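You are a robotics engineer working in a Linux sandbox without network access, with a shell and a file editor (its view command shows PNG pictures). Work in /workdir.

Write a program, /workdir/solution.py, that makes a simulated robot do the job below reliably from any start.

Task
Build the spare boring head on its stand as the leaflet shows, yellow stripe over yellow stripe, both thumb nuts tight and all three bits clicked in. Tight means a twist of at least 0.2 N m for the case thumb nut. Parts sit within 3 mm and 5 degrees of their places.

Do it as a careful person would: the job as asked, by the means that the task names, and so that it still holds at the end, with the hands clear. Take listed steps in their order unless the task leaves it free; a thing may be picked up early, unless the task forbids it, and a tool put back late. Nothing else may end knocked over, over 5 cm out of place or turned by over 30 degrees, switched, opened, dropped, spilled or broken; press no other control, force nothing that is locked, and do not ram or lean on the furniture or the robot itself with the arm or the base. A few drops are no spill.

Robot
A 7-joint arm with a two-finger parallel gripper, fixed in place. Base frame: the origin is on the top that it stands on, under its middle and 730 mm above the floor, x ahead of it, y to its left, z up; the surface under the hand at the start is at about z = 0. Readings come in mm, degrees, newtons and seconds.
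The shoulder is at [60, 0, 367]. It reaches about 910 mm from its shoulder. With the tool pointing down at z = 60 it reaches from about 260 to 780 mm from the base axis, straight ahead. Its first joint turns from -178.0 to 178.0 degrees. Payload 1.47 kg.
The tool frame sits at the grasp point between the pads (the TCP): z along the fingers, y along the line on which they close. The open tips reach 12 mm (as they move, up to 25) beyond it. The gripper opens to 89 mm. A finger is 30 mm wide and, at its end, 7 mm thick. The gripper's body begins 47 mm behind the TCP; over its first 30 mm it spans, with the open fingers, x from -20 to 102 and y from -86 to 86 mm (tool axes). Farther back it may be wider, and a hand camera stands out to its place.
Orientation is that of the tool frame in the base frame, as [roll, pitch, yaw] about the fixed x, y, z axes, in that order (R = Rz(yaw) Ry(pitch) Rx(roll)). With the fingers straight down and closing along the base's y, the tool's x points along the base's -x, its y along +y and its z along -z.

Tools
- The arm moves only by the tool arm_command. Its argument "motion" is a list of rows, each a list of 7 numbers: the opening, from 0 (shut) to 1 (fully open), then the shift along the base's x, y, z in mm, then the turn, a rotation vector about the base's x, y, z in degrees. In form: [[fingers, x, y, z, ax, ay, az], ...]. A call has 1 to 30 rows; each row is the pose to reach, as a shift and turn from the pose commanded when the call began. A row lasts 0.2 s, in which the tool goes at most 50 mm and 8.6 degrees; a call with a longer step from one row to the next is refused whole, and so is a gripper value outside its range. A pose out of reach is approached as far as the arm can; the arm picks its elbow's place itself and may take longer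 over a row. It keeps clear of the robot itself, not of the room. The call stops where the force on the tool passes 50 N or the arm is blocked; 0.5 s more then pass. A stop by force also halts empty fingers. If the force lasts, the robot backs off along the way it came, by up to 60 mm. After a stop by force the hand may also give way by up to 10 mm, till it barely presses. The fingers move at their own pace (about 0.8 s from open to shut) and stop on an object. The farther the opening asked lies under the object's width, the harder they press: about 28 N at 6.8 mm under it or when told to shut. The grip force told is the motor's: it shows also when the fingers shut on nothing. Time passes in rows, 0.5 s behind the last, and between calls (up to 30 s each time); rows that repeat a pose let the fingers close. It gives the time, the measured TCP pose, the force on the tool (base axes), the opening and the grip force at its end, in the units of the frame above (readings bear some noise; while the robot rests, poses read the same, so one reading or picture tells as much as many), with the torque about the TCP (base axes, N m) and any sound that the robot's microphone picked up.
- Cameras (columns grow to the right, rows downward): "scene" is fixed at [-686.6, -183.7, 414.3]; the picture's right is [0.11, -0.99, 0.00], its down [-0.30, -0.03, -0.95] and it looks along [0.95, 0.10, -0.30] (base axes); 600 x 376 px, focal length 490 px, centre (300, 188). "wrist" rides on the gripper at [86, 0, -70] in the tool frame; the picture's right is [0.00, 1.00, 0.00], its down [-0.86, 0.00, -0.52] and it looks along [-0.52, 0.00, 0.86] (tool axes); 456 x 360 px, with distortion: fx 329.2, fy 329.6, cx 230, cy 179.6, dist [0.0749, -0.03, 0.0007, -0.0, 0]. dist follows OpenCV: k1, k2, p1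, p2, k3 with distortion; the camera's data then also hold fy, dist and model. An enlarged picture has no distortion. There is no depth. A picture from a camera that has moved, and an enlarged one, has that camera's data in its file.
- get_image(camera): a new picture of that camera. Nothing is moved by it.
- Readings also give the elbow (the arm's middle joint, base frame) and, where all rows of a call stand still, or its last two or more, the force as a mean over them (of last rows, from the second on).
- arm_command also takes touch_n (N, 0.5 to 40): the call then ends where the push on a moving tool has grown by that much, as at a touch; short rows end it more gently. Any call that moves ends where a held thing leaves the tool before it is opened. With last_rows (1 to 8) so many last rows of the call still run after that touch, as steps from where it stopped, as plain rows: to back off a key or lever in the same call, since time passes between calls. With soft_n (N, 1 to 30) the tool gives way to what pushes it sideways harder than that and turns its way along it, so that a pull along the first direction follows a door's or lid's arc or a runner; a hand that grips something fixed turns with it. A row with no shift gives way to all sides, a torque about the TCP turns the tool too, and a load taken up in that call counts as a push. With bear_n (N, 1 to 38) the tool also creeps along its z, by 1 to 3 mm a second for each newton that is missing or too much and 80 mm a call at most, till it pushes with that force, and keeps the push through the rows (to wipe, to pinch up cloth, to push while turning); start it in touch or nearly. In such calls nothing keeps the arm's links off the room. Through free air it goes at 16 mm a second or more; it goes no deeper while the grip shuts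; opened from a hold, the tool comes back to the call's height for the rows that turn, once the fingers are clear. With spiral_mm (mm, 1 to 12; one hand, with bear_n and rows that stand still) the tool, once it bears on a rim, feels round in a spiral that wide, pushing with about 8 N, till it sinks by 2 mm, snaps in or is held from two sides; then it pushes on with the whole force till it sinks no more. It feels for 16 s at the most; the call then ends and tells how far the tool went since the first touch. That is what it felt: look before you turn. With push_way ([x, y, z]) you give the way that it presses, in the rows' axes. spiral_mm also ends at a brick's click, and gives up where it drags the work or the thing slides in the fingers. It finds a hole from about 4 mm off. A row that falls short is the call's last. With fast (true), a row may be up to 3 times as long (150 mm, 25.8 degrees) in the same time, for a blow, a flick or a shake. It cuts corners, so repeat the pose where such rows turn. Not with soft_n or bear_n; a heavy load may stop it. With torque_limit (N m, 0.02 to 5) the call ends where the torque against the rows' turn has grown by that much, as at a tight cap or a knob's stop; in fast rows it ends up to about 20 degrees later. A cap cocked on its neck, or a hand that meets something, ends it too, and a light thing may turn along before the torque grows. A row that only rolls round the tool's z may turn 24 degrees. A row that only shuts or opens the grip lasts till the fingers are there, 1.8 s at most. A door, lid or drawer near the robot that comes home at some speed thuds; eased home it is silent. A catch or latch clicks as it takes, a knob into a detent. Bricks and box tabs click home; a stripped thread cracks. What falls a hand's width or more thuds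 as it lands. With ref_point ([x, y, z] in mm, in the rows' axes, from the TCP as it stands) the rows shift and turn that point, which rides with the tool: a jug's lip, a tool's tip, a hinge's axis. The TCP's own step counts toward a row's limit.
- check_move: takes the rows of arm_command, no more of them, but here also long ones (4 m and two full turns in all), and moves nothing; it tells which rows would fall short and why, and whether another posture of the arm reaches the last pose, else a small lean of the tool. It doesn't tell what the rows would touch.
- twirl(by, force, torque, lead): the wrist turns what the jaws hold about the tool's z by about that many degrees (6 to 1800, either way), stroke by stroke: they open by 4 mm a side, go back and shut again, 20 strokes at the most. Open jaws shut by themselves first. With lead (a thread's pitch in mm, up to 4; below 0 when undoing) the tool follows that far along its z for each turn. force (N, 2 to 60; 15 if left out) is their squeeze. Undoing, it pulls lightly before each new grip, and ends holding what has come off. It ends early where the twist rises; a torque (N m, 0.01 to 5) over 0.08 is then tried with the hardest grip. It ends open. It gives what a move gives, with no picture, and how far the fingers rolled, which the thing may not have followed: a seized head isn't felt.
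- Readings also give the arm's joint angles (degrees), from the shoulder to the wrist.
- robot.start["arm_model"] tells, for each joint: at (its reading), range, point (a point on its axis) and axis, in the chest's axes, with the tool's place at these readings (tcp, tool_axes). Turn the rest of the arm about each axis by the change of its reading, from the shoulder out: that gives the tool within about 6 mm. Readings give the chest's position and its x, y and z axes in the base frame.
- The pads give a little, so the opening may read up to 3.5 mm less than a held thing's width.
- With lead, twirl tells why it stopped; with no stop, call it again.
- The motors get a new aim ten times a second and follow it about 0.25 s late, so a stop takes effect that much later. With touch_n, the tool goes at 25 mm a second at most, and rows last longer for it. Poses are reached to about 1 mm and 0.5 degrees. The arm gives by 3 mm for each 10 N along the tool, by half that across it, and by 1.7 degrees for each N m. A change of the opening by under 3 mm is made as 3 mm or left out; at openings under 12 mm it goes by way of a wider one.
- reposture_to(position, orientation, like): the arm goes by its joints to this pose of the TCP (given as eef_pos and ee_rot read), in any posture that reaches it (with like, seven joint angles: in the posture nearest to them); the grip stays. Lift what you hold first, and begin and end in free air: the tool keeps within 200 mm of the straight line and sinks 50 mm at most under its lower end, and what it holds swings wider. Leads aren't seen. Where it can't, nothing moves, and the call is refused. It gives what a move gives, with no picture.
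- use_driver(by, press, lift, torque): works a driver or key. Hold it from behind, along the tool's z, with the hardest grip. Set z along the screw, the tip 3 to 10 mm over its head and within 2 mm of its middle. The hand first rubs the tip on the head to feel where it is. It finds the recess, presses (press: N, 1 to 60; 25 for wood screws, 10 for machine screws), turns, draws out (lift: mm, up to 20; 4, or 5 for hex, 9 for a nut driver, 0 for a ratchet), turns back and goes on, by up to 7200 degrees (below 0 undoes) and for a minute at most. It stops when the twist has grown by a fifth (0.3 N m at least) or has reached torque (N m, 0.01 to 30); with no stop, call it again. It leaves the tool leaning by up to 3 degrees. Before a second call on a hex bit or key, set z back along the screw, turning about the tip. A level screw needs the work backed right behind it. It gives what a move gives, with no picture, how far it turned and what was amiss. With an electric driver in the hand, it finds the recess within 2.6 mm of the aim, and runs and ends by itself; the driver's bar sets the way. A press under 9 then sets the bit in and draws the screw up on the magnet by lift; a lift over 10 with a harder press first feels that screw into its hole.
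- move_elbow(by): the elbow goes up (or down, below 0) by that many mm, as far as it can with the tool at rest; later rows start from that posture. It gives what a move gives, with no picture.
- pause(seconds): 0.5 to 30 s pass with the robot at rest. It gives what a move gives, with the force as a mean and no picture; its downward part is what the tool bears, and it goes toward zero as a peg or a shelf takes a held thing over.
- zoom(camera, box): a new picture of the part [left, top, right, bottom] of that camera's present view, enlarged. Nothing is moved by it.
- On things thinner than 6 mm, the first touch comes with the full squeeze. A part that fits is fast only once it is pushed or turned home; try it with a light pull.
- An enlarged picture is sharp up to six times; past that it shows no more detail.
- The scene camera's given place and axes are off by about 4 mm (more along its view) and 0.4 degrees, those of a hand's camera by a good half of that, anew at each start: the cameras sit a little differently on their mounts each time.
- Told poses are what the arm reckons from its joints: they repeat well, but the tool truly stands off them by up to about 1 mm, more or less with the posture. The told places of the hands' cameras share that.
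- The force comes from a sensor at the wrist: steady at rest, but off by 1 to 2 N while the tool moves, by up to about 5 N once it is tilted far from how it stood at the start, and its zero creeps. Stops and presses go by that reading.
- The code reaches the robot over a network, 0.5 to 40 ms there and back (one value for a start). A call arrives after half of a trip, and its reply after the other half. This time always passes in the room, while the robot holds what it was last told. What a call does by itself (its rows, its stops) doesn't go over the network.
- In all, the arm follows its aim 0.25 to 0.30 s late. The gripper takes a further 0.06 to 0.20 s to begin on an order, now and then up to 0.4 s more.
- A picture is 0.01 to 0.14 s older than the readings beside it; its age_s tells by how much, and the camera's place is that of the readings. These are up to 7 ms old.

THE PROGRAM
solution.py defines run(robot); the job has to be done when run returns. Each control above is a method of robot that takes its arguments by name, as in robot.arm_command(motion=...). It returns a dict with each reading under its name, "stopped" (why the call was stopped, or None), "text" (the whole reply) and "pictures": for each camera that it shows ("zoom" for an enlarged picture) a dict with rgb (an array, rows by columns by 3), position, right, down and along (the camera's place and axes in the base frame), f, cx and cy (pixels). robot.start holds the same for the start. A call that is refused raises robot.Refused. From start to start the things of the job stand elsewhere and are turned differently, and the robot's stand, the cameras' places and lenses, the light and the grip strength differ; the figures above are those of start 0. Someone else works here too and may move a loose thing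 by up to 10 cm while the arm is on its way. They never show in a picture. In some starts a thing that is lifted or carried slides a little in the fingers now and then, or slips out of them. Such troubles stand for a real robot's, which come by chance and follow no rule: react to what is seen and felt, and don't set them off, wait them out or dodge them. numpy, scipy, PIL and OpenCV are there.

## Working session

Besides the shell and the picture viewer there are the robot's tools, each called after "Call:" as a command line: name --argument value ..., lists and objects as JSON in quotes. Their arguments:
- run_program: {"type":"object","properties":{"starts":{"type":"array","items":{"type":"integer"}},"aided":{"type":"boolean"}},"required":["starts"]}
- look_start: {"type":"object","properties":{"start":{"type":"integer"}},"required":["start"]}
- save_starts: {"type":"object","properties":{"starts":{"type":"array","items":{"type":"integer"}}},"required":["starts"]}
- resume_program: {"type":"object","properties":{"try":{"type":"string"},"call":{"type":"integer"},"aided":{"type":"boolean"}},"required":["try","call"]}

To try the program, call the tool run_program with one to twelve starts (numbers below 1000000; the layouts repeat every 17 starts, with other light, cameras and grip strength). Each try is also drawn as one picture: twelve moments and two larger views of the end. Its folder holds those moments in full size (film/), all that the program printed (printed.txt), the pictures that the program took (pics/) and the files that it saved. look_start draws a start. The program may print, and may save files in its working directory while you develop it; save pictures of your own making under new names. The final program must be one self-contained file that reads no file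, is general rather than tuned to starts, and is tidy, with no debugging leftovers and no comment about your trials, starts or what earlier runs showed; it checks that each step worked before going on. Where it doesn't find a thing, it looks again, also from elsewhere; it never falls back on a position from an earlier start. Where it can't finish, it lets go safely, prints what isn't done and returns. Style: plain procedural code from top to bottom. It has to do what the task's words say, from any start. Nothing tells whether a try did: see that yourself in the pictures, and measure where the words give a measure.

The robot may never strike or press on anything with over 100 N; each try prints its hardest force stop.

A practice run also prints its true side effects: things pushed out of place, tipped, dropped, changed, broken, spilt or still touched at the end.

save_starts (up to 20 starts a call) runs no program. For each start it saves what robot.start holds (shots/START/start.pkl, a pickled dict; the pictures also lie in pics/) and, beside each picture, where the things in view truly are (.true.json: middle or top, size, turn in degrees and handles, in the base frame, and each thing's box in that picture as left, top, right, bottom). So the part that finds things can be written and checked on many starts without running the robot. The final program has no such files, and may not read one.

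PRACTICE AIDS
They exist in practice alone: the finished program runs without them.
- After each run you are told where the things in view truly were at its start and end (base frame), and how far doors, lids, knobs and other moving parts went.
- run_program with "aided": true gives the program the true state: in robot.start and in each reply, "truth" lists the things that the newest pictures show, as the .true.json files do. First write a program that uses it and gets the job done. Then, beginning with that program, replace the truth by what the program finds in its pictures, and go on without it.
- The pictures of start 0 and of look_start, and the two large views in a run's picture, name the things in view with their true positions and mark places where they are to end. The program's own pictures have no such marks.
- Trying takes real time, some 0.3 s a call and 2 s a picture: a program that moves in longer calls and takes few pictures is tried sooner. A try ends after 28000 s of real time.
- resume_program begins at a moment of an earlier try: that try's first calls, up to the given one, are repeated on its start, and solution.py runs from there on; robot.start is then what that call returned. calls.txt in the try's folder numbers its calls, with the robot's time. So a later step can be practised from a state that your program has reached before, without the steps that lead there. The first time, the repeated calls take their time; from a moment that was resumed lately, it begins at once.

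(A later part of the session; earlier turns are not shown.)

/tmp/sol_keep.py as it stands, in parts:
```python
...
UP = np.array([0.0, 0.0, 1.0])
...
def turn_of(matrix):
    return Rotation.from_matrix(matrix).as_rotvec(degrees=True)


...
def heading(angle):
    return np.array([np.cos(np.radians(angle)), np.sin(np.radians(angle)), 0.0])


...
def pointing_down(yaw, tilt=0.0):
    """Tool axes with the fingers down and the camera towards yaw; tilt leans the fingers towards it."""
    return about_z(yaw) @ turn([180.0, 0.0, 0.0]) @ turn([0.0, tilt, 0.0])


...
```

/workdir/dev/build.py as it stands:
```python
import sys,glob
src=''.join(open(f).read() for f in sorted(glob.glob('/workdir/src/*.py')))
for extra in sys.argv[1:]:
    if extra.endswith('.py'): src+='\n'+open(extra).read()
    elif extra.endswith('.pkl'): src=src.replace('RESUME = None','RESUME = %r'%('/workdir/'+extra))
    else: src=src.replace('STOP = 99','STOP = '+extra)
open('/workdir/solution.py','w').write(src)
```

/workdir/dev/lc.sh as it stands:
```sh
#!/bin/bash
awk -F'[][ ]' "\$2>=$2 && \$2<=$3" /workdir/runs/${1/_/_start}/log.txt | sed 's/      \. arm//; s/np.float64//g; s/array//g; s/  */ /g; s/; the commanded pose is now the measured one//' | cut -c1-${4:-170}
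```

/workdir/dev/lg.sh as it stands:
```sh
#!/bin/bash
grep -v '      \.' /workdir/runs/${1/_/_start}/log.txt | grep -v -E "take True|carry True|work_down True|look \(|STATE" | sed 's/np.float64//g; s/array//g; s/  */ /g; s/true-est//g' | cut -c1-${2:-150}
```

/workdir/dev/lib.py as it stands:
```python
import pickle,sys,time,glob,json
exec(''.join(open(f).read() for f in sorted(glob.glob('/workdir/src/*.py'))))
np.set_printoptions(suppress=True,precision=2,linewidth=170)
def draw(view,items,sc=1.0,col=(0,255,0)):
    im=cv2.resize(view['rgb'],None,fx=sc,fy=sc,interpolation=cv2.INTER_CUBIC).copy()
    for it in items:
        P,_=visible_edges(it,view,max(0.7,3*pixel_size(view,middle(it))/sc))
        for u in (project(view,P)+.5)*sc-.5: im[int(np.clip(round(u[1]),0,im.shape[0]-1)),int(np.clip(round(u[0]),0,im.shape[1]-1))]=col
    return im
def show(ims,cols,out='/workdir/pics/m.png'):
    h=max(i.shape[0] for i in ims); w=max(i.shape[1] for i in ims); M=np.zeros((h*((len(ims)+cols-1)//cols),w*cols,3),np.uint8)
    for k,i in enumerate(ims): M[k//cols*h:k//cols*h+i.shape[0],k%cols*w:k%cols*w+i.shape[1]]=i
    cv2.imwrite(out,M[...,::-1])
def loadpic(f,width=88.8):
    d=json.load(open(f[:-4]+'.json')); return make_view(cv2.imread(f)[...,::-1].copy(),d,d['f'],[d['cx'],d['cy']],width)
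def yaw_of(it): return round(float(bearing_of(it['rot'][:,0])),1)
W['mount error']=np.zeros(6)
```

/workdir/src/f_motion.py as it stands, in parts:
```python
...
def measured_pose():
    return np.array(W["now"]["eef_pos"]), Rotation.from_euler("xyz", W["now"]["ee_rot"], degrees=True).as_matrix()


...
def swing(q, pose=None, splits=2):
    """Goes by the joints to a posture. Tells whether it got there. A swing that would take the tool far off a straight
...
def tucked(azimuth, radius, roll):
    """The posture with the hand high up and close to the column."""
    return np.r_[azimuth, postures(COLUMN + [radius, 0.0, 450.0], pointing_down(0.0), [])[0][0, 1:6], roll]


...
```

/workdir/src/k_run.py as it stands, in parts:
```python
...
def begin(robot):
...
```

```bash
cd /workdir; dev/lc.sh 047_220 199 263 200; dev/lg.sh 047_220 150 | sed -n '/^\[1467/,$p' | grep -v -E "hold True|inspect True|look_for True" | cut -c1-130 | uniq -f2 | head -60
```

```text
[199 199s] inspect True
[199 199s] BENCH [-1.5 -0.7 3.8 0. -0. -0.1] stand [258.2 299.8 0. ] 89.8 0.73 None 16 [('dri', (0.59)), ('dri', (0.57))]
[199 199s] STATE 0 pin real 276
[199 199s] plan ('pin', ([328.2, 355.5, 14.2]), 0, ([ 0., 23., 4., 6.]), True, (4.6))
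[200 199s] [329.5, 331.3, 150.4] F [ 0.1 -0.3 0. ] Mz -0.01 w 18.1
[201 201s] . rep [324.3, 354.3, 111.9] F [-0.1 -0.5 -0.2] Mz -0.01 w 18.1 q [ 52 18 2 135 -1 27 39] dq 2
[202 202s] look (0.86, ([-1.2, -0. , 0. ]), 'true-est [-0.1 0.5 -0.2] tilt 0 vs 0.0')
[203 202s] {'touch_n': 8.0} [323.2, 354.6, 112.0] F [ 0.3 -0.3 0.1] Mz -0.01 w 18.1
[204 204s] {'touch_n': 6.0} [323.3, 354.0, 45.2] F [-0.3 0.2 -0.2] Mz 0.0 w 18.1
[205 207s] {'touch_n': 3.0} [323.3, 354.4, 42.6] F [-0.3 0.1 -0.3] Mz 0.0 w 18.1
[206 208s] [323.3, 354.4, 42.6] F [-0.3 -0.1 -0.3] Mz -0.01 w 8.0
[207 210s] [323.0, 354.2, 64.5] F [-0.2 0.3 -0.4] Mz 0.0 w 8.0
[208 211s] [322.8, 354.3, 92.5] F [-0.3 0.1 -0.3] Mz -0.01 w 8.0
[208 212s] take True
[209 212s] . rep [272.2, 347.0, 198.9] F [-0.3 0.3 -0.3] Mz -0.01 w 8.0 q [ 54 0 5 140 0 40 -61] dq 5
[210 215s] . rep [271.9, 346.4, 128.1] F [-0.5 0. -0.4] Mz -0.01 w 8.0 q [ 53 11 5 142 -2 27 -59] dq 5
[211 216s] hold True 0.72 1 fit-nom [ 0. -0.1 0.3] 0.2 NOM true-est [-0. 0.2 0.3] tilt 1 vs 0.2 NOW true-est [-0. 0.2 0.3] tilt 1 vs 0.2
[212 216s] [272.0, 345.8, 120.3] F [-0.3 0. -0.5] Mz 0.0 w 8.0
[213 217s] {'touch_n': 5.0} [272.2, 346.5, 102.1] F [-0.1 0.3 0.3] Mz 0.0 w 8.0
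[213 219s] carry True
[214 219s] {'touch_n': 4.0} [272.1, 346.5, 96.8] F [0.3 0.3 0.1] Mz -0.01 w 8.0 touch
[215 220s] [272.1, 346.4, 96.8] F [-0.4 -0.1 4.4] Mz 0.0 w 8.0
[216 221s] [272.1, 346.3, 96.8] F [-0.3 0.7 5.9] Mz 0.0 w 8.0
[217 222s] [272.3, 346.5, 96.0] F [-0.5 -0.5 6.7] Mz 0.0 w 8.0
[218 224s] [272.2, 346.4, 95.6] F [-0.3 0.3 7.2] Mz 0.0 w 8.0
[219 225s] [272.2, 346.4, 95.5] F [-0.6 0. 8.2] Mz 0.0 w 8.0
[220 226s] {'bear_n': 14.0} [272.0, 347.0, 91.4] F [-1.2 -0.5 11.8] Mz -0.01 w 8.0
[220 232s] wobbled to 49.0
[221 232s] [272.0, 347.0, 91.4] F [-0.6 1.2 5.4] Mz -0.01 w 8.0
[222 234s] [272.0, 347.0, 91.4] F [0.4 2.6 2.6] Mz -0.01 w 8.0
[223 235s] [272.0, 347.1, 91.4] F [0.3 1.1 0.8] Mz -0.01 w 8.0
[224 236s] [272.1, 347.2, 91.4] F [-0.7 -2.2 1.4] Mz 0.0 w 8.0
[225 237s] [272.1, 347.3, 91.4] F [-0.5 -2.2 -1.6] Mz -0.01 w 8.0
[226 238s] [272.0, 347.2, 91.4] F [ 0. -0.1 -2.9] Mz -0.01 w 8.0
[227 239s] {'touch_n': 4.0} [272.0, 347.2, 91.4] F [-0.4 -0.7 0.2] Mz 0.0 w 8.0 touch
[228 240s] [272.0, 347.1, 91.4] F [-0.9 -0.3 4.2] Mz 0.0 w 8.0
[229 242s] [271.9, 347.0, 91.4] F [ 0.1 -1.3 8.1] Mz 0.0 w 8.0
[230 243s] [271.9, 347.0, 91.3] F [-1. -2.4 14.5] Mz 0.0 w 8.0
[231 244s] {'bear_n': 14.0} [271.7, 347.5, 88.6] F [-1.8 -0.6 12.4] Mz -0.01 w 8.0
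[231 250s] wobbled to 46.2
[232 250s] [271.7, 347.6, 88.6] F [-0.4 1.7 3.6] Mz -0.01 w 8.0
[233 252s] [271.6, 347.5, 88.6] F [0.2 2.6 2.8] Mz -0.01 w 8.0
[234 253s] [271.6, 347.5, 88.6] F [2.3 1.6 1. ] Mz -0.01 w 8.0
[235 254s] [271.7, 347.6, 88.6] F [-0.5 -1.5 1.9] Mz -0.02 w 8.0
[236 255s] [271.7, 347.7, 88.6] F [-0.5 -2. -1.5] Mz -0.01 w 8.0
[237 256s] [271.7, 347.6, 88.6] F [-0.4 -0.5 0.2] Mz -0.01 w 8.0
[238 257s] {'touch_n': 4.0} [271.7, 347.6, 88.6] F [-0.2 0. 0.4] Mz 0.0 w 8.0 touch
[239 258s] [271.6, 347.5, 88.6] F [-0.7 -0.1 4.6] Mz 0.0 w 8.0
[240 260s] [271.6, 347.5, 88.6] F [-1.4 -0.5 8.6] Mz -0.01 w 8.0
[241 261s] [271.6, 347.5, 88.6] F [-1.1 -2.7 13.5] Mz 0.01 w 8.0
[242 262s] {'bear_n': 14.0} [271.2, 347.6, 85.6] F [-2.1 -1.9 14.6] Mz 0.0 w 8.0
[242 268s] wobbled to 43.2
[243 268s] [271.2, 347.6, 85.6] F [-0.4 1.6 3.4] Mz -0.01 w 8.0
[244 269s] [271.1, 347.7, 85.6] F [ 2.1 2. -0.8] Mz -0.02 w 8.0
[245 271s] [271.2, 347.8, 85.6] F [-0.5 -0.1 3.3] Mz -0.02 w 8.0
[246 272s] [271.2, 347.8, 85.6] F [-0.1 0.6 0.6] Mz -0.02 w 8.0
[246 273s] work_down True
[247 273s] [271.2, 347.7, 85.5] F [-0.2 0.5 0.4] Mz -0.01 w 13.7
[248 274s] [270.8, 347.3, 130.9] F [0. 0.2 0.4] Mz -0.01 w 14.1
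[250 275s] [270.9, 347.4, 130.8] F [0.1 0. 0.4] Mz 0.0 w 88.7
[251 277s] . rep [279.6, 382.2, 189.3] F [-0.1 0. 0.4] Mz 0.0 w 88.7 q [ 59 7 1 134 0 40 -14] dq 1
[253 279s] . rep [335.2, 349.5, 176.5] F [-0.3 0.3 0.5] Mz 0.0 w 88.7 q [ 46 15 1 123 13 52 38] dq 1
[254 281s] height None 0.33 SEAT true-est [-0.4 1.3 4. ] tilt 5 vs 0.0
[255 281s] [335.1, 349.6, 176.7] F [-0.6 0.4 0.5] Mz -0.01 w 88.7
[256 282s] . rep [299.2, 365.8, 193.1] F [0. 0.3 0.1] Mz -0.01 w 88.7 q [ 51 6 5 134 -1 40 27] dq 5
[258 283s] . rep [278.5, 316.8, 193.9] F [0. 0.5 0.5] Mz -0.01 w 88.7 q [ 50 -3 5 145 0 38 130] dq 5
[259 286s] plan ('pin', ([269.7, 350.7, 63. ]), 5, ([ 0., 23., 11., 6.]), True, (6.1))
[260 286s] [278.5, 317.0, 193.8] F [-0.1 0.5 0.4] Mz -0.01 w 18.4
[261 289s] . rep [270.1, 348.0, 161.4] F [0. 0.1 0.1] Mz 0.0 w 18.4 q [ 54 7 6 139 -8 37 -46] dq 5
[262 293s] look (0.73, ([-10.6, 13.6, -0.6]), 'true-est [ 10.9 -13.4 -0.3] tilt 5 vs 1.7')
[262 293s] take False
[262 293s] plan ('pin', ([296.9, 330.8, 23.8]), 0, ([-15. , 14. , -10. , -6.2]), True, (16.5))
[263 293s] [270.2, 348.3, 161.3] F [0. 0.3 0.3] Mz -0.01 w 18.4
[1467 2184s] press None
[1468 2184s] height -0.5 0.8 SEAT  [-0.3 0.2 -1. ] tilt 2 vs 0.0
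[1468 2184s] FILLED bearing
[1468 2184s] plan ('bearing', ([367.6, 327.8, 5.8]), 0, ([0. , 8. , 0. , 4.5]), True, (5.0))
[1528 2261s] wobbled to 83.1
[1534 2267s] height 7.4 0.89 SEAT  [-0.1 0.2 7. ] tilt 1 vs 0.0
[1555 2294s] press None
[1556 2294s] height -0.7 0.84 SEAT  [-0.1 0.2 -1. ] tilt 0 vs 0.0
[1556 2294s] FILLED bearing
[1556 2294s] plan ('case', ([193.9, -58.8, 40. ]), 0, ([-10. , 31. , 0. , 1.2]), True, (14.6))
[1600 2339s] take False
[1600 2339s] plan ('case', ([194.6, -58.8, 40. ]), 0, ([ 0., 32., 8., 12.]), True, (14.1))
[1643 2382s] take False
[1643 2382s] plan ('case', ([193.5, -59.1, 40. ]), 0, ([-10. , 31. , 0. , 1.2]), True, (14.9))
[1686 2422s] take False
[1686 2422s] plan ('case', ([193.5, -58.6, 40. ]), 0, ([-10. , 31. , 0. , 1.2]), True, (14.9))
[1729 2467s] take False
[1729 2467s] plan ('case', ([193.7, -58.6, 40. ]), 0, ([-10. , 31. , 0. , 1.2]), True, (14.8))
[1772 2510s] take False
[1772 2510s] plan ('case', ([193.9, -58.2, 40. ]), 0, ([-10. , 31. , 0. , 1.2]), True, (14.7))
[1815 2555s] take False
[1815 2555s] plan ('case', ([193.9, -58.2, 40. ]), 0, ([-10. , 31. , 0. , 1.2]), True, (14.8))
[1858 2598s] take False
[1858 2598s] plan ('case', ([194.3, -58.1, 40. ]), 0, ([-10. , 31. , 0. , 1.2]), True, (14.5))
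[1901 2640s] take False
[1901 2640s] plan ('case', ([194.1, -58.1, 40. ]), 0, ([-10. , 31. , 0. , 1.2]), True, (14.7))
[1944 2682s] take False
[1944 2682s] plan ('case', ([193.9, -58.1, 40. ]), 0, ([-10. , 31. , 0. , 1.2]), True, (14.9))
[1987 2725s] take False
[1987 2725s] plan ('case', ([194. , -57.8, 40. ]), 0, ([-10. , 31. , 0. , 1.2]), True, (14.9))
[2030 2767s] take False
[2030 2767s] plan ('case', ([193.9, -58.1, 40. ]), 0, ([-10. , 31. , 0. , 1.2]), True, (15.1))
[2073 2810s] take False
[2073 2810s] plan ('case', ([194. , -57.3, 40. ]), 0, ([-10. , 31. , 0. , 1.2]), True, (15.1))
[2116 2853s] take False
[2116 2853s] plan ('case', ([194.2, -57. , 40. ]), 0, ([-10. , 31. , 0. , 1.2]), True, (14.9))
[2159 2895s] take False
[2159 2895s] plan ('case', ([194.2, -57. , 40. ]), 0, ([-10. , 31. , 0. , 1.2]), True, (15.0))
[2202 2937s] take False
[2202 2937s] plan ('case', ([194.2, -56.8, 40. ]), 0, ([-10. , 31. , 0. , 1.2]), True, (15.1))
[2245 2979s] take False
[2245 2979s] FAILED case
[2245 2979s] END
```

```bash
cd /workdir; dev/lc.sh 047_220 1117 1152 130 | grep -v STATE; dev/lc.sh 047_220 734 783 130 | grep -v STATE; cat > dev/t20.py <<'E'
exec(open('/workdir/dev/off.py').read())
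fs=sorted(glob.glob('runs/047_start220/v*_height.jpg'))[:5]; print(fs)
show([cv2.imread(f)[...,::-1] for f in fs],3)
E
python3 dev/t20.py
```

```text
[1117 1698s] [498.9, -117.1, 48.5] F [ 0.2 -0.4 -0.1] Mz 0.04 w 8.0
[1118 1699s] [499.5, -117.3, 76.4] F [-0. -0.2 -0.1] Mz 0.03 w 8.0
[1118 1700s] take True
[1119 1700s] . rep [499.6, -116.7, 354.9] F [ 0.3 -0.3 0.3] Mz 0.02 w 8.0 q [-14 -22 2 164 7 -18 -4] dq 3
[1120 1703s] . rep [377.2, 201.4, 229.8] F [ 0.1 -0.5 -0.5] Mz 0.02 w 8.0 q [ 28 -21 5 164 -21 13 -30] dq 2
[1121 1705s] . rep [223.5, 252.4, 195.6] F [-0.1 -0.4 0. ] Mz 0.04 w 8.0 q [ 72 -19 4 165 -53 44 -54] dq 2
[1122 1706s] . rep [223.3, 253.3, 120.9] F [-0.2 -0.1 -0.3] Mz 0.02 w 8.0 q [ 67 0 6 161 -73 36 -32] dq 6
[1123 1708s] hold True 0.74 1 fit-nom [ 0.1 -0.1 0. ] 0.2 NOM true-est [ 0.2 -0.3 0.6] tilt 0 vs 0.1 NOW true-est [ 0.2 -0.3 0.6] 
[1124 1708s] [223.4, 253.5, 112.6] F [-0.1 -0.5 -0.3] Mz 0.04 w 8.0
[1125 1708s] {'touch_n': 5.0} [223.4, 253.2, 93.6] F [-0.1 0.2 0.3] Mz 0.03 w 8.0
[1125 1710s] carry True
[1126 1710s] {'touch_n': 4.0} [223.4, 253.3, 86.7] F [ 0.4 0.9 -0.4] Mz 0.02 w 8.0 touch
[1126 1712s] work_down True
[1127 1712s] [223.4, 253.2, 86.7] F [0. 0.3 0.4] Mz 0.02 w 14.1
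[1128 1713s] [197.5, 256.5, 123.6] F [0.1 0.3 0.3] Mz 0.01 w 14.1
[1129 1715s] height 8.5 0.95 SEAT true-est [-0. 0.2 8. ] tilt 0 vs 0.0
[1130 1715s] [197.4, 256.5, 123.6] F [0. 0.3 0.4] Mz 0.02 w 0.0
[1131 1716s] . rep [246.1, 250.1, 135.6] F [-0.2 0.3 0.3] Mz -0.01 w 0.0 q [ 60 -5 -6 161 -2 24 -73] dq 6
[1132 1718s] {'touch_n': 4.0} [246.0, 249.7, 108.7] F [ 0. -0.2 0.2] Mz -0.02 w 0.0
[1133 1720s] {'touch_n': 3.0} [246.3, 250.4, 104.4] F [-0.4 -0.3 0.4] Mz -0.02 w 0.0 touch
[1134 1722s] [246.5, 250.0, 104.2] F [0. 0.1 4.2] Mz -0.02 w 0.0
[1135 1723s] [245.8, 249.9, 103.2] F [ 0.4 -0.1 6. ] Mz -0.03 w 0.0
[1136 1724s] [247.0, 250.2, 102.5] F [ 0.5 0. 10. ] Mz -0.02 w 0.0
[1137 1726s] [247.0, 250.3, 100.4] F [ 0.4 -0.1 12.1] Mz -0.02 w 0.0
[1138 1727s] [247.1, 250.4, 100.3] F [-0.3 0.4 15.7] Mz -0.02 w 0.0
[1139 1728s] [247.0, 250.8, 99.9] F [ 0.4 -2.7 21.6] Mz -0.01 w 0.0
[1140 1729s] [246.5, 250.3, 97.9] F [ 0.3 -0.3 20.3] Mz -0.02 w 0.0
[1141 1730s] [246.6, 250.3, 97.8] F [-2.6 -2.1 26.8] Mz -0.01 w 0.0
[1142 1731s] [246.4, 250.0, 97.3] F [-1.6 -2.4 32.8] Mz -0.01 w 0.0
[1143 1732s] [246.1, 248.3, 96.4] F [-0.2 1. 3. ] Mz -0.02 w 0.0
[1144 1733s] [246.0, 248.5, 96.4] F [ 1.2 -1.4 3.2] Mz -0.02 w 0.0
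[1145 1735s] [246.0, 248.4, 96.5] F [ 0. -0.6 0.5] Mz -0.02 w 0.0
[1146 1736s] [246.2, 248.5, 146.4] F [ 0.3 -0.2 0.2] Mz -0.02 w 0.0
[1146 1737s] press None
[1148 1737s] [246.2, 248.5, 146.2] F [ 0.3 -0.1 0.2] Mz -0.02 w 88.7
[1149 1739s] . rep [222.6, 273.8, 189.6] F [ 0.1 -0.3 0.2] Mz -0.01 w 88.7 q [ 58 -15 1 158 0 37 -76] dq 1
[1151 1740s] . rep [278.1, 305.9, 176.5] F [ 0.2 -0.1 0.3] Mz -0.02 w 88.7 q [ 52 7 4 133 -2 54 -3] dq 4
[1152 1742s] height -0.6 0.77 SEAT true-est [-0. 0.2 -0. ] tilt 2 vs 0.0
[1152 1742s] FILLED pin
[1152 1742s] plan ('bush', ([348.2, 608.5, 8.9]), 0, ([ 0. , 15.5, 0. , 4.5]), True, (4.4))
[734 1108s] [515.0, -122.8, 42.1] F [ 0.1 -0.2 0.5] Mz 0.0 w 8.0
[735 1110s] [514.7, -122.5, 63.9] F [ 0. -0.2 0.2] Mz -0.01 w 8.0
[736 1111s] [514.9, -122.8, 92.0] F [0.1 0.1 0. ] Mz -0.01 w 8.0
[736 1112s] take True
[737 1112s] . rep [464.6, -112.3, 451.0] F [-0.2 -0.4 0.2] Mz -0.01 w 8.0 q [-15 -11 0 109 0 83 0] dq 1
[738 1114s] . rep [272.0, 346.8, 128.5] F [ 0.4 0. -0.1] Mz 0.0 w 8.0 q [ 56 11 3 143 -1 27 -61] dq 3
[739 1116s] hold True 0.79 1 fit-nom [-0. -0. 0.6] 0.1 NOM true-est [-0.2 -0.2 0.6] tilt 179 vs 0.3 NOW true-est [-0.2 -0.2 0.6] t
[740 1116s] [272.0, 346.1, 120.7] F [ 0.2 -0.1 0. ] Mz 0.0 w 8.0
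[741 1118s] {'touch_n': 5.0} [272.1, 346.4, 117.9] F [-0.2 0.1 0. ] Mz 0.0 w 8.0 touch
[741 1119s] carry True
[742 1119s] {'touch_n': 4.0} [272.2, 346.5, 117.8] F [-0.2 0.2 0.4] Mz -0.01 w 8.0 touch
[743 1120s] [272.2, 346.4, 117.8] F [-0.5 -0.1 4.2] Mz -0.01 w 8.0
[744 1121s] [272.3, 346.5, 117.8] F [-1.5 -1.7 9. ] Mz 0.0 w 8.0
[745 1122s] {'bear_n': 9.0, 'spiral_mm': 4.0} [273.6, 341.4, 97.7] F [ 0.4 -0.2 0.7] Mz -0.02 w 8.0 the tool went since the first 
[746 1127s] [273.5, 341.6, 99.9] F [-0.1 0. 0.3] Mz -0.01 w 8.0
[747 1128s] [273.5, 341.3, 99.5] F [-0.2 0.1 0.1] Mz -0.01 w 8.0
[748 1129s] {'touch_n': 4.0} [273.8, 341.4, 97.7] F [ 0.1 0.4 -0.2] Mz -0.01 w 8.0 touch
[749 1130s] [273.7, 341.4, 97.7] F [-0.6 -0.2 4.3] Mz -0.01 w 8.0
[750 1132s] [273.8, 341.4, 97.7] F [-1. -1.2 6.9] Mz 0.0 w 8.0
[751 1133s] [273.8, 341.4, 97.7] F [-1.6 -2.1 9.4] Mz 0.01 w 8.0
[752 1134s] {'bear_n': 9.0, 'spiral_mm': 4.0} [273.0, 337.8, 97.6] F [0.2 0.4 0.6] Mz -0.02 w 8.0 the tool went since the first to
[753 1142s] [273.0, 338.1, 98.1] F [-0.6 -1.5 -3.3] Mz 0.0 w 8.0
[754 1143s] [273.5, 338.0, 99.0] F [-0.3 -0.1 0.3] Mz -0.01 w 8.0
[755 1144s] {'touch_n': 4.0} [273.4, 338.0, 98.8] F [-0.4 -0.6 0.5] Mz -0.01 w 8.0 touch
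[756 1145s] [273.0, 337.3, 98.0] F [-0.3 0.1 3. ] Mz -0.01 w 8.0
[757 1146s] [273.0, 337.3, 97.7] F [-0.8 -0.3 6.8] Mz 0.0 w 8.0
[758 1147s] [272.9, 337.3, 97.7] F [ 0. -1.8 9.9] Mz -0.01 w 8.0
[759 1148s] {'bear_n': 9.0, 'spiral_mm': 4.0} [273.2, 338.3, 97.5] F [-5. -4.9 12.8] Mz 0.05 w 8.0 the tool went since the first t
[760 1165s] [273.2, 338.3, 97.5] F [-3.6 -1.9 5.1] Mz 0.04 w 8.0
[761 1166s] [273.2, 338.3, 97.5] F [-2.4 -0.7 -0.7] Mz 0.02 w 8.0
[762 1168s] [273.2, 338.3, 97.5] F [-2.6 -1. -0.8] Mz 0.02 w 8.0
[763 1169s] [273.1, 338.3, 97.5] F [-0.5 -0.6 0.4] Mz -0.01 w 8.0
[764 1170s] {'touch_n': 4.0} [273.1, 338.3, 97.5] F [-0.5 -0.5 0.6] Mz -0.01 w 8.0 touch
[765 1171s] [273.0, 338.2, 97.5] F [ 0.6 -1. 4. ] Mz -0.02 w 8.0
[766 1172s] [273.1, 338.2, 97.5] F [-1.5 -2.4 9.5] Mz 0.0 w 8.0
[767 1173s] {'bear_n': 9.0, 'spiral_mm': 4.0} [280.9, 331.8, 97.1] F [ 2.2 -1.7 7.9] Mz -0.03 w 8.0 the tool went since the first 
[768 1185s] [278.8, 331.6, 96.9] F [0. 1.1 2.9] Mz -0.02 w 8.0
[769 1186s] [278.6, 331.4, 96.9] F [-0.2 -0.1 0.7] Mz -0.01 w 8.0
[770 1188s] {'touch_n': 4.0} [278.7, 331.5, 96.9] F [-0.1 0. 0.5] Mz -0.01 w 8.0 touch
[771 1188s] [278.7, 331.4, 96.9] F [-0.6 -0.5 4.7] Mz -0.01 w 8.0
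[772 1190s] [278.8, 331.5, 96.9] F [-1.5 -1.9 9.6] Mz 0.0 w 8.0
[773 1191s] {'bear_n': 9.0, 'spiral_mm': 4.0} [285.0, 333.2, 81.7] F [-0.5 0. 1.7] Mz -0.02 w 8.0 the tool went since the first to
[774 1198s] [285.8, 334.3, 83.6] F [ 0. -0.2 0.1] Mz -0.02 w 8.0
[774 1199s] work_down True
[775 1199s] [285.8, 334.3, 83.6] F [ 0.2 -0.1 0.2] Mz -0.01 w 14.1
[776 1200s] [281.3, 331.2, 128.9] F [-0.2 0. 0.2] Mz -0.02 w 14.1
[778 1202s] [281.4, 331.3, 128.8] F [-0.4 0. 0.1] Mz -0.02 w 88.3
[779 1204s] . rep [287.4, 378.9, 189.8] F [ 0.2 -0.3 0.1] Mz -0.02 w 88.3 q [ 58 7 1 134 0 39 -1] dq 1
[781 1205s] . rep [333.1, 332.6, 176.7] F [-0.1 -0.3 0.6] Mz -0.03 w 88.3 q [ 46 11 -1 129 18 48 47] dq 1
[782 1207s] height -1.1 0.47 SEAT true-est [0.6 1.3 3. ] tilt 6 vs 0.0
[782 1207s] FILLED pin
[782 1207s] plan ('pin', ([259.9, 365.7, 61.6]), 1, ([ 0., 23., -4., 6.]), True, (12.5))
[783 1207s] [333.3, 332.5, 176.6] F [-0.1 -0.1 0.5] Mz -0.02 w 18.1
['runs/047_start220/v0254_height.jpg', 'runs/047_start220/v0408_height.jpg', 'runs/047_start220/v0782_height.jpg', 'runs/047_start220/v1129_height.jpg', 'runs/047_start220/v1152_height.jpg']
```

View /workdir/pics/m.png

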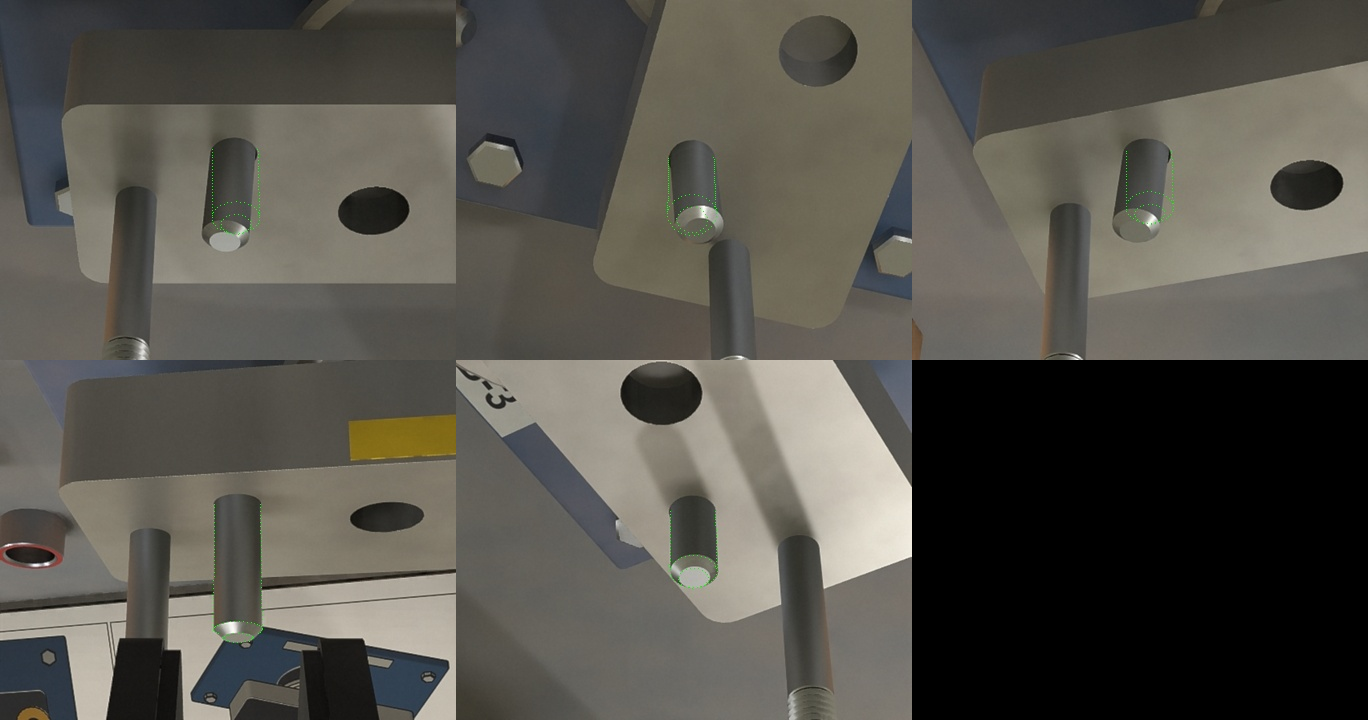

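```bash
cd /workdir; dev/lc.sh 047_216 262 270 170 | grep -v STATE; dev/lc.sh 047_216 205 215 170; echo; dev/lc.sh 047_220 1556 1566 250| grep -v STATE; dev/lc.sh 047_220 1600 1609 250; echo; dev/lc.sh 047_220 784 793 200; grep "passed its" runs/047_start215/log.txt | cut -c1-150; grep -c "meet the robot" runs/04*/log.txt | grep -v ":0"
```

```text
[262 377s] height 0.1 0.67 SEAT true-est [-0.2 0.6 0. ] tilt 0 vs 0.0
[262 377s] FILLED pin
[262 377s] plan ('pin', ([229.8, 510.4, 3.8]), 90, 'SHOVE', ([110., 0., 0.]), ([194.5, 519.4, 26. ]), ([ 0., -0., -1.]))
[263 377s] [326.0, 416.7, 176.3] F [0.3 0.2 0.3] Mz 0.01 w 0.0
[264 409s] . rep [194.7, 519.2, 185.4] F [0.1 0.1 0.4] Mz 0.0 w 0.0 q [ 74 23 2 112 -1 45 31] dq 2
[265 411s] . rep [195.9, 519.5, 96.3] F [0.1 0.1 0.1] Mz 0.01 w 0.0 q [ 75 33 0 113 -1 34 31] dq 1
[266 412s] {'touch_n': 3.0} [194.5, 518.9, 25.8] F [ 0. -0.4 0. ] Mz -0.01 w 0.0
[267 417s] {'touch_n': 7.0} [289.1, 519.2, 26.5] F [ 5.3 4. -1.3] Mz 0.14 w 0.0 touch
[268 423s] [284.4, 519.5, 97.2] F [ 0.1 0.3 -0.1] Mz -0.01 w 0.0
[269 425s] [284.4, 519.5, 96.9] F [0.1 0. 0.2] Mz -0.01 w 88.8
[270 426s] . rep [353.6, 526.3, 130.5] F [-0.2 0.2 0.1] Mz -0.01 w 88.8 q [61 39 0 95 0 46 31] dq 0
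[205 255s] . rep [195.0, 488.1, 98.7] F [ 0.3 -0.3 0.8] Mz 0.0 w 17.6 q [ 84 26 -7 138 7 -6 -37] dq 3
[206 256s] look (0.84, ([-0.1, 0.2, 0.1]), 'true-est [0.3 0.3 0. ] tilt 64 vs 64.0')
[207 256s] {'touch_n': 8.0} [194.9, 487.2, 98.6] F [ 0.3 -0.1 0.7] Mz -0.01 w 17.6
[208 257s] {'touch_n': 6.0} [204.5, 511.0, 36.4] F [0.1 0. 0.3] Mz 0.0 w 17.6
[209 260s] {'touch_n': 3.0} [204.5, 512.0, 33.8] F [ 0.2 -0.2 -0. ] Mz 0.0 w 17.6
[210 262s] [204.5, 512.0, 33.8] F [ 0.1 -0.2 0.1] Mz 0.0 w 8.0
[211 263s] [204.4, 511.9, 55.3] F [ 0.2 0. -0.4] Mz 0.0 w 8.0
[212 265s] [204.5, 512.0, 83.9] F [ 0. 0. -0.4] Mz -0.01 w 8.0
[212 266s] take True
[213 266s] . rep [203.9, 511.4, 180.9] F [ 0.1 0. -0.1] Mz 0.01 w 8.0 q [ 87 15 -11 135 2 7 -35] dq 1
[214 267s] . rep [526.8, -1.4, 245.2] F [ 0. 0.1 -0. ] Mz -0.03 w 0.0 q [-10 -1 9 161 -3 -24 2] dq 10 heard: thud stopped: the held thing left the tool
[214 270s] travel FAILED [527.2 -0. 59.1]
[214 270s] carry False
[214 270s] put_aside [534.6 -1.3 12. ]
[215 270s] [526.9, -1.3, 245.2] F [ 0.2 0.2 -0.1] Mz -0.03 w 88.8

[1556 2294s] height -0.7 0.84 SEAT true-est [-0.1 0.2 -1. ] tilt 0 vs 0.0
[1556 2294s] FILLED bearing
[1556 2294s] plan ('case', ([193.9, -58.8, 40. ]), 0, ([-10. , 31. , 0. , 1.2]), True, (14.6))
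[1557 2294s] [255.2, 276.0, 163.3] F [-0.4 -0.6 -0.3] Mz -0.03 w 57.6
[1558 2304s] . rep [254.6, 275.8, 212.7] F [-0.2 -0.5 -0.3] Mz -0.03 w 57.6 q [ 51 -15 4 153 2 42 -21] dq 0
[1559 2305s] . rep [223.9, -70.6, 116.7] F [-0.3 0. -0.3] Mz -0.04 w 57.6 q [-23 -11 0 169 -1 42 61] dq 2
[1563 2308s] look (0.85, ([ 0.5, -0.3, 0. ]), 'true-est [-0.5 0.1 -0. ] tilt 0 vs 0.0 yaw -0.23')
[1564 2308s] {'touch_n': 8.0} [224.1, -70.3, 116.8] F [-0.4 0. -0.3] Mz -0.04 w 57.6
[1565 2309s] {'touch_n': 6.0} [202.5, -62.5, 54.2] F [ 0. -0.3 0.3] Mz -0.06 w 57.6
[1566 2312s] {'touch_n': 3.0} [201.5, -61.9, 51.1] F [ 0. -0.1 0.4] Mz -0.05 w 57.6
[1600 2339s] look_for True
[1600 2339s] take False
[1600 2339s] plan ('case', ([194.6, -58.8, 40. ]), 0, ([ 0., 32., 8., 12.]), True, (14.1))
[1601 2339s] [310.1, -0.1, 325.1] F [ 0.4 -0.1 0.3] Mz -0.02 w 52.8
[1602 2350s] . rep [220.1, -63.2, 108.9] F [ 0.1 -0.2 0.2] Mz -0.03 w 52.8 q [ -28 -14 15 174 -6 36 -108] dq 3
[1606 2353s] look (0.89, ([-0.3, -0.2, 0. ]), 'true-est [-0.3 0.1 -0. ] tilt 0 vs 0.0 yaw 0.05')
[1607 2353s] {'touch_n': 8.0} [220.4, -63.3, 109.2] F [ 0.2 -0.1 0.2] Mz -0.03 w 52.8
[1608 2355s] {'touch_n': 6.0} [199.8, -66.6, 45.2] F [ 1.6 -0.2 0.6] Mz -0.01 w 53.2
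[1609 2358s] {'touch_n': 3.0} [199.2, -66.8, 42.3] F [0.4 0.1 1.2] Mz -0.04 w 53.2

[784 1239s] . rep [255.8, 370.3, 159.8] F [-0.1 -0.3 0.3] Mz -0.01 w 18.1 q [ 54 8 8 139 -4 34 -60] dq 7
[785 1242s] look (0.7, ([ 0.4, -1. , -0. ]), 'true-est [ 10.7 -13.8 -0.5] tilt 6 vs 1.2')
[786 1242s] {'touch_n': 8.0} [257.0, 370.1, 159.4] F [-0.1 0.3 0.3] Mz -0.01 w 18.1
[787 1242s] {'touch_n': 6.0} [257.1, 368.3, 92.7] F [ 0.1 -0.4 0. ] Mz 0.0 w 18.1
[788 1246s] {'touch_n': 3.0} [257.4, 368.4, 89.6] F [-0.2 -0.2 0.1] Mz -0.01 w 18.1
[789 1248s] [257.5, 368.4, 89.5] F [0.1 0.1 0. ] Mz -0.03 w 7.6
[790 1249s] [257.6, 368.2, 90.5] F [-1.2 -3.7 5.5] Mz 0.0 w 7.6 stopped in row 4: the force on the tool passed its limit at 58 N (the readings are from after the stop)
[790 1250s] take True
[791 1250s] . rep [257.7, 368.2, 90.9] F [ 1.3 0.6 -2. ] Mz -0.01 w 7.6 q [ 58 19 3 139 -6 23 -59] dq 15 stopped: the force on the tool passed its limit at 57 N (the readings are from after the stop)
[791 1251s] travel FAILED [244.1 253.3 128. ]
[792 1251s] . rep [258.7, 367.4, 96.7] F [-1.2 -5.9 10. ] Mz 0.03 w 7.6 q [ 59 18 3 139 -5 25 -61] dq 81 stopped: the force on the tool passed its limit at 64 N (the readings are from after the stop)
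[792 1252s] travel FAILED [243.2 252.6 128. ]
[793 1252s] . rep [258.8, 367.1, 97.8] F [-0.3 -0.6 -0.6] Mz -0.01 w 7.6 q [ 59 18 3 139 -5 25 -61] dq 15 stopped: the force on the tool passed its limit at 65 N (the readings are from after the stop)
[793 1254s] travel FAILED [245. 253.7 128. ]
[793 1254s] carry False
[581 756s]      . arm  [424.5, -255.0, 112.5] F [-0.5  0.   1.4] Mz 0.01 w 15.6 stopped in row 3: the force on the tool passed its limit at 50 N (the 
runs/047_start206/log.txt:12
```

```bash
cd /workdir; dev/lc.sh 047_220 1566 1570 200| grep -v STATE; dev/lc.sh 047_220 1610 1613 200; dev/lc.sh 047_215 574 584 170; grep -h "meet the robot" runs/047_start206/log.txt | cut -c1-110 | head -12; dev/lg.sh 047_206 130 | sed -n '/BENCH/,/cup bit/p' | grep -v -E "hold True|inspect True|look_for True|press None" | head -70
```

```text
[1566 2312s] {'touch_n': 3.0} [201.5, -61.9, 51.1] F [ 0. -0.1 0.4] Mz -0.05 w 57.6
[1567 2314s] [201.3, -61.9, 51.1] F [-0.4 -0.3 0.2] Mz -0.04 w 51.1
[1568 2316s] [201.3, -61.9, 51.0] F [ 0.1 -0.1 0.3] Mz -0.04 w 58.0
[1569 2317s] [216.4, -67.4, 93.7] F [ 0.1 -0.4 0.3] Mz -0.06 w 58.0
[1570 2318s] [216.5, -67.5, 93.6] F [ 0.1 -0.5 0.1] Mz -0.06 w 88.7
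[1610 2360s] [198.7, -66.5, 43.0] F [-0.8 0.4 2.6] Mz -0.03 w 52.8
[1611 2361s] [198.4, -66.6, 42.1] F [-0.6 -0.5 1.1] Mz -0.04 w 53.6
[1612 2362s] [213.0, -63.8, 85.5] F [0.1 0. 0. ] Mz -0.04 w 52.4
[1613 2364s] [212.6, -64.0, 85.2] F [0. 0. 0.2] Mz -0.03 w 88.3
[574 748s] [424.9, -255.5, 124.5] F [-1.7 0.7 20.6] Mz 0.0 w 16.3
[575 749s] [425.0, -255.4, 122.3] F [-0.8 1.4 21. ] Mz 0.0 w 16.3
[576 750s] [425.1, -255.4, 121.1] F [-1.5 0.7 21.7] Mz 0.01 w 16.3
[577 751s] [425.2, -255.6, 118.7] F [-1.6 0.5 22. ] Mz 0.01 w 16.3
[578 752s] [425.1, -255.6, 117.7] F [-0.7 0.8 23.8] Mz 0.0 w 16.3
[579 754s] [424.9, -255.5, 116.7] F [-1.4 1.3 26.4] Mz 0.0 w 16.8
[580 755s] [425.1, -255.5, 115.3] F [-0.6 1.8 27.9] Mz -0.01 w 16.8
[581 756s] [424.5, -255.0, 112.5] F [-0.5 0. 1.4] Mz 0.01 w 15.6 stopped in row 3: the force on the tool passed its limit at 50 N (the readings are from after the stop)
[582 757s] [428.0, -256.9, 121.8] F [0. 0.1 0. ] Mz 0.0 w 15.6
[583 758s] [427.8, -256.4, 163.1] F [ 0. 0. -0.2] Mz 0.01 w 15.6
[583 760s] press None
[584 760s] height 0.0 0.82 SEAT true-est [-0.9 0.4 -1. ] tilt 1 vs 0.0
[584 760s] FILLED bearing
[584 760s] STATE 10 bearing real 679
[584 760s] plan ('bearing', ([ 275.5, -395.5, 6. ]), 0, ([0. , 8. , 0. , 4.5]), True, (5.0))
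[1325 1924s]      . arm {'touch_n': 6.0} [75.8, 261.4, 38.2] F [ 0.4 -0.1  0. ] Mz -0.12 w 41.8 out of reach, 
[1339 1957s]      . arm {'touch_n': 6.0} [76.5, 261.7, 37.7] F [ 0.3 -0.2 -0.3] Mz -0.08 w 41.8 out of reach, 
[1357 1995s]      . arm {'touch_n': 6.0} [76.2, 261.7, 38.0] F [0.  0.2 0. ] Mz -0.09 w 42.1 out of reach, app
[1376 2040s]      . arm {'touch_n': 6.0} [76.8, 261.6, 39.0] F [-0.1  0.3  0. ] Mz -0.06 w 41.8 out of reach, 
[1391 2075s]      . arm {'touch_n': 6.0} [76.5, 261.2, 37.7] F [0.3 0.  0.2] Mz -0.09 w 42.1 out of reach, app
[1406 2109s]      . arm {'touch_n': 6.0} [65.1, 250.6, 38.1] F [ 0.3  0.2 -0.1] Mz -0.04 w 42.5 out of reach, 
[1421 2143s]      . arm {'touch_n': 6.0} [64.8, 250.7, 37.9] F [0.5 0.  0.1] Mz -0.07 w 42.1 out of reach, app
[1436 2177s]      . arm {'touch_n': 6.0} [76.7, 260.8, 35.9] F [ 0.   0.3 -0.2] Mz -0.05 w 41.8 out of reach, 
[1451 2211s]      . arm {'touch_n': 6.0} [76.6, 261.1, 37.7] F [ 0.  -0.3 -0.1] Mz -0.07 w 42.5 out of reach, 
[1466 2246s]      . arm {'touch_n': 6.0} [76.1, 261.3, 38.1] F [-0.3 -0.2  0.1] Mz -0.05 w 41.8 out of reach, 
[1483 2285s]      . arm {'touch_n': 6.0} [76.6, 261.6, 37.5] F [-0.2 -0.2  0.3] Mz -0.08 w 42.5 out of reach, 
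[1513 2354s]      . arm {'touch_n': 6.0} [65.9, 250.8, 39.2] F [-0.2  0.1  0.1] Mz -0.05 w 42.1 out of reach, 
[166 149s] BENCH [ 0.8 -2.1 2.6 -0. -0.1 -0. ] stand [400.4 142.2 0. ] -0.04 0.76 None 16 []
[166 149s] plan ('pin', ([709.7, 34. , 13.9]), 0, ([ 0., 23., 4., 6.]), True, (4.5))
[191 193s] height -0.6 0.58 SEAT  [-0.4 -0.1 -0. ] tilt 0 vs 0.0
[191 193s] FILLED pin
[191 193s] plan ('pin', ([377.8, 94.1, 23.9]), 0, ([ 0., 23., -11., 6.]), True, (6.4))
[200 208s] travel FAILED [359.7 159.5 127.3]
[200 208s] travel FAILED [359.7 159.5 127.3]
[200 208s] travel FAILED [359.7 159.5 127.3]
[200 208s] carry False
[206 222s] put_aside [420.9 360.7 12. ]
[211 227s] plan ('pin', ([422. , 361.4, 14.3]), 0, ([ 0., 23., -11., 6.]), True, (5.5))
[245 276s] wobbled to 43.4
[250 280s] height 0.3 0.9 SEAT  [-0.4 -0.2 -0. ] tilt 0 vs 0.0
[250 280s] FILLED pin
[250 280s] plan ('bush', ([602.2, 285.5, 9. ]), 0, ([ 0. , 15.5, 0. , 4.5]), True, (4.5))
[264 300s] take False
[264 300s] plan ('bush', ([837.1, 181.5, 8.8]), 0, ([40. , 13.3, -2. , 5. ]), False, (11.1))
[283 343s] plan ('bush', ([512.1, 128.5, 8.9]), 0, ([ 0. , 15.5, -8. , 4.5]), True, (6.6))
[324 379s] take False
[324 379s] plan ('bush', ([420.6, 360.6, 9. ]), 0, ([ 0. , 15.5, 0. , 4.5]), True, (4.4))
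[343 413s] wobbled to 45.2
[349 419s] height -0.8 0.9 SEAT  [-0.4 -0.2 -0. ] tilt 0 vs 0.0
[349 419s] FILLED bush
[349 419s] plan ('bush', ([560.5, 63.3, 8.9]), 0, ([ 0. , 15.5, -4. , 4.5]), True, (5.7))
[364 439s] take False
[364 439s] plan ('bush', ([611.1, 258.5, 8.8]), 71, ([45. , 13.3, 9. , 0.5]), False, (28.7))
[377 461s] take False
[377 461s] plan ('bush', ([613.3, 259.3, 9.3]), 0, ([ 0. , 15.5, -4. , 4.5]), True, (5.8))
[405 512s] wobbled to 47.7
[414 521s] height 1.8 0.66 SEAT  [-0.4 0.9 3. ] tilt 2 vs 0.0
[433 545s] height 0.4 0.89 SEAT  [-0.4 0.9 -0. ] tilt 0 vs 0.0
[433 545s] FILLED bush
[433 545s] plan ('bush', ([537.8, 97.9, 8.9]), 180, ([-125. , 13.3, -12. , 2.8]), False, (23.4))
[452 581s] plan ('bush', ([420.6, 360.6, 9.5]), 90, ([-40. , 13.3, -4. , 0.5]), False, (14.6))
[471 612s] plan ('bush', ([342.8, 337.1, 9. ]), 0, ([ 0. , 15.5, 0. , 4.5]), True, (4.5))
[489 641s] wobbled to 47.6
[495 647s] height 2.3 0.83 SEAT  [-0.4 -0.2 3. ] tilt 1 vs 0.0
[513 670s] height -0.3 0.93 SEAT  [-0.4 -0.2 -0. ] tilt 0 vs 0.0
[513 670s] FILLED bush
[513 670s] plan ('drive spindle', ([684.9, 72.6, 33.8]), 0, ([ 0., 57., 0., 10.]), True, (3.0))
[532 697s] height -1.2 0.68 SEAT  [-0.4 -0.2 -1. ] tilt 0 vs 0.0
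[532 697s] FILLED drive spindle
[532 697s] plan ('side spindle', ([612.1, 323.5, 29.4]), 0, ([ 0., 48., 0., 10.]), True, (3.8))
[549 721s] height -1.7 0.71 SEAT  [-0.4 -0.1 -0.5] tilt 0 vs 0.0
[549 721s] FILLED side spindle
[549 721s] plan ('side spindle', ([471.1, 75.4, 29.5]), 0, ([ 0., 48., 4., 10.]), True, (4.0))
[569 748s] height -1.4 0.74 SEAT  [-0.4 -0.2 -0.5] tilt 0 vs 0.0
[569 748s] FILLED side spindle
[569 748s] plan ('bearing', ([263.1, 27.5, 6. ]), 0, ([-10. , 6. , 1. , 2.8]), False, (8.6))
[588 777s] plan ('bearing', ([200.2, 54.2, 6. ]), 0, ([-20. , 6. , 10. , 3.5]), False, (10.2))
[607 810s] plan ('bearing', ([365.5, 45.9, 6. ]), 0, ([0. , 8. , 0. , 4.5]), True, (5.5))
[636 853s] wobbled to 96.9
[642 859s] height 21.2 0.81 SEAT  [-0.4 -0.2 21. ] tilt 1 vs 0.0
[669 891s] height -0.7 0.88 SEAT  [-0.4 -0.2 -1. ] tilt 0 vs 0.0
[669 891s] FILLED bearing
[669 891s] plan ('bearing', ([420.6, 360.6, 6. ]), 0, ([0. , 8. , 0. , 4.5]), True, (4.9))
[699 934s] wobbled to 96.6
[706 942s] height 20.9 0.86 SEAT  [-0.4 0.9 22. ] tilt 1 vs 0.0
[736 978s] height -2.0 0.75 SEAT  [ 0.6 0.9 -1. ] tilt 0 vs 0.0
[736 978s] FILLED bearing
[736 978s] plan ('bearing', ([297.5, 411.4, 6. ]), 0, ([0. , 8. , 0. , 4.5]), True, (5.0))
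[765 1020s] wobbled to 98.1
[771 1026s] height 24.7 0.83 SEAT  [23.6 -6.2 -1. ] tilt 0 vs 0.0
[800 1061s] height -0.2 0.85 SEAT  [-0.4 -0.2 -1. ] tilt 0 vs 0.0
[800 1061s] FILLED bearing
[800 1061s] plan ('case', ([191.1, 306.2, 40. ]), 0, ([ 0., 32., 0., 12.]), True, (3.2))
[826 1098s] height 0.1 0.65 SEAT  [-0.4 -0.2 0. ] tilt 0 vs 0.0 yaw 0.04
[826 1098s] FILLED case
[826 1098s] plan ('nut', ([831.9, 223.6, 8.8]), 0, ([35. , 11.5, -5. , 5.8]), False, (9.9))
[837 1127s] travel FAILED [308.6 355.1 60.2]
```

```bash
cd /workdir; cat > dev/x7.py <<'E'
import pickle
def run(robot):
    begin(robot); out=[]
    for az, base in ((90.0, np.array([60.,0,0])), (0.0, np.array([0.,0,0])), (-90.0, np.array([60.,0,0]))):
        swing(tucked(az,330,0))
        p0,r0=measured_pose()
        for width in (0.0, 45.0, 88.0) if az==90 else (45.0,):
          for z in (25.,):
            for yaw in range(-150,151,30):
              for tilt in (0,-25,25,-50,50):
                rot=pointing_down(az+yaw,tilt); A=base+400*heading(az)+(z+30)*UP; B=base+100*heading(az)+(z+30)*UP
                rows=[[width/88.8,*(P-p0),*turn_of(rot@r0.T)] for P in (A,A-30*UP,B-30*UP)]
                try: t=robot.check_move(motion=np.array(rows).tolist())['text']
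                except robot.Refused as e: t='REF '+str(e)
                out.append((az,width,z,yaw,tilt,A-30*UP,B-30*UP,rot,t))
    pickle.dump(out,open('probe.pkl','wb'))
    for o in out[50:56]: print(o[:5],o[-1][:700])
E
python3 dev/build.py dev/x7.py
```

```text
(no output)
```

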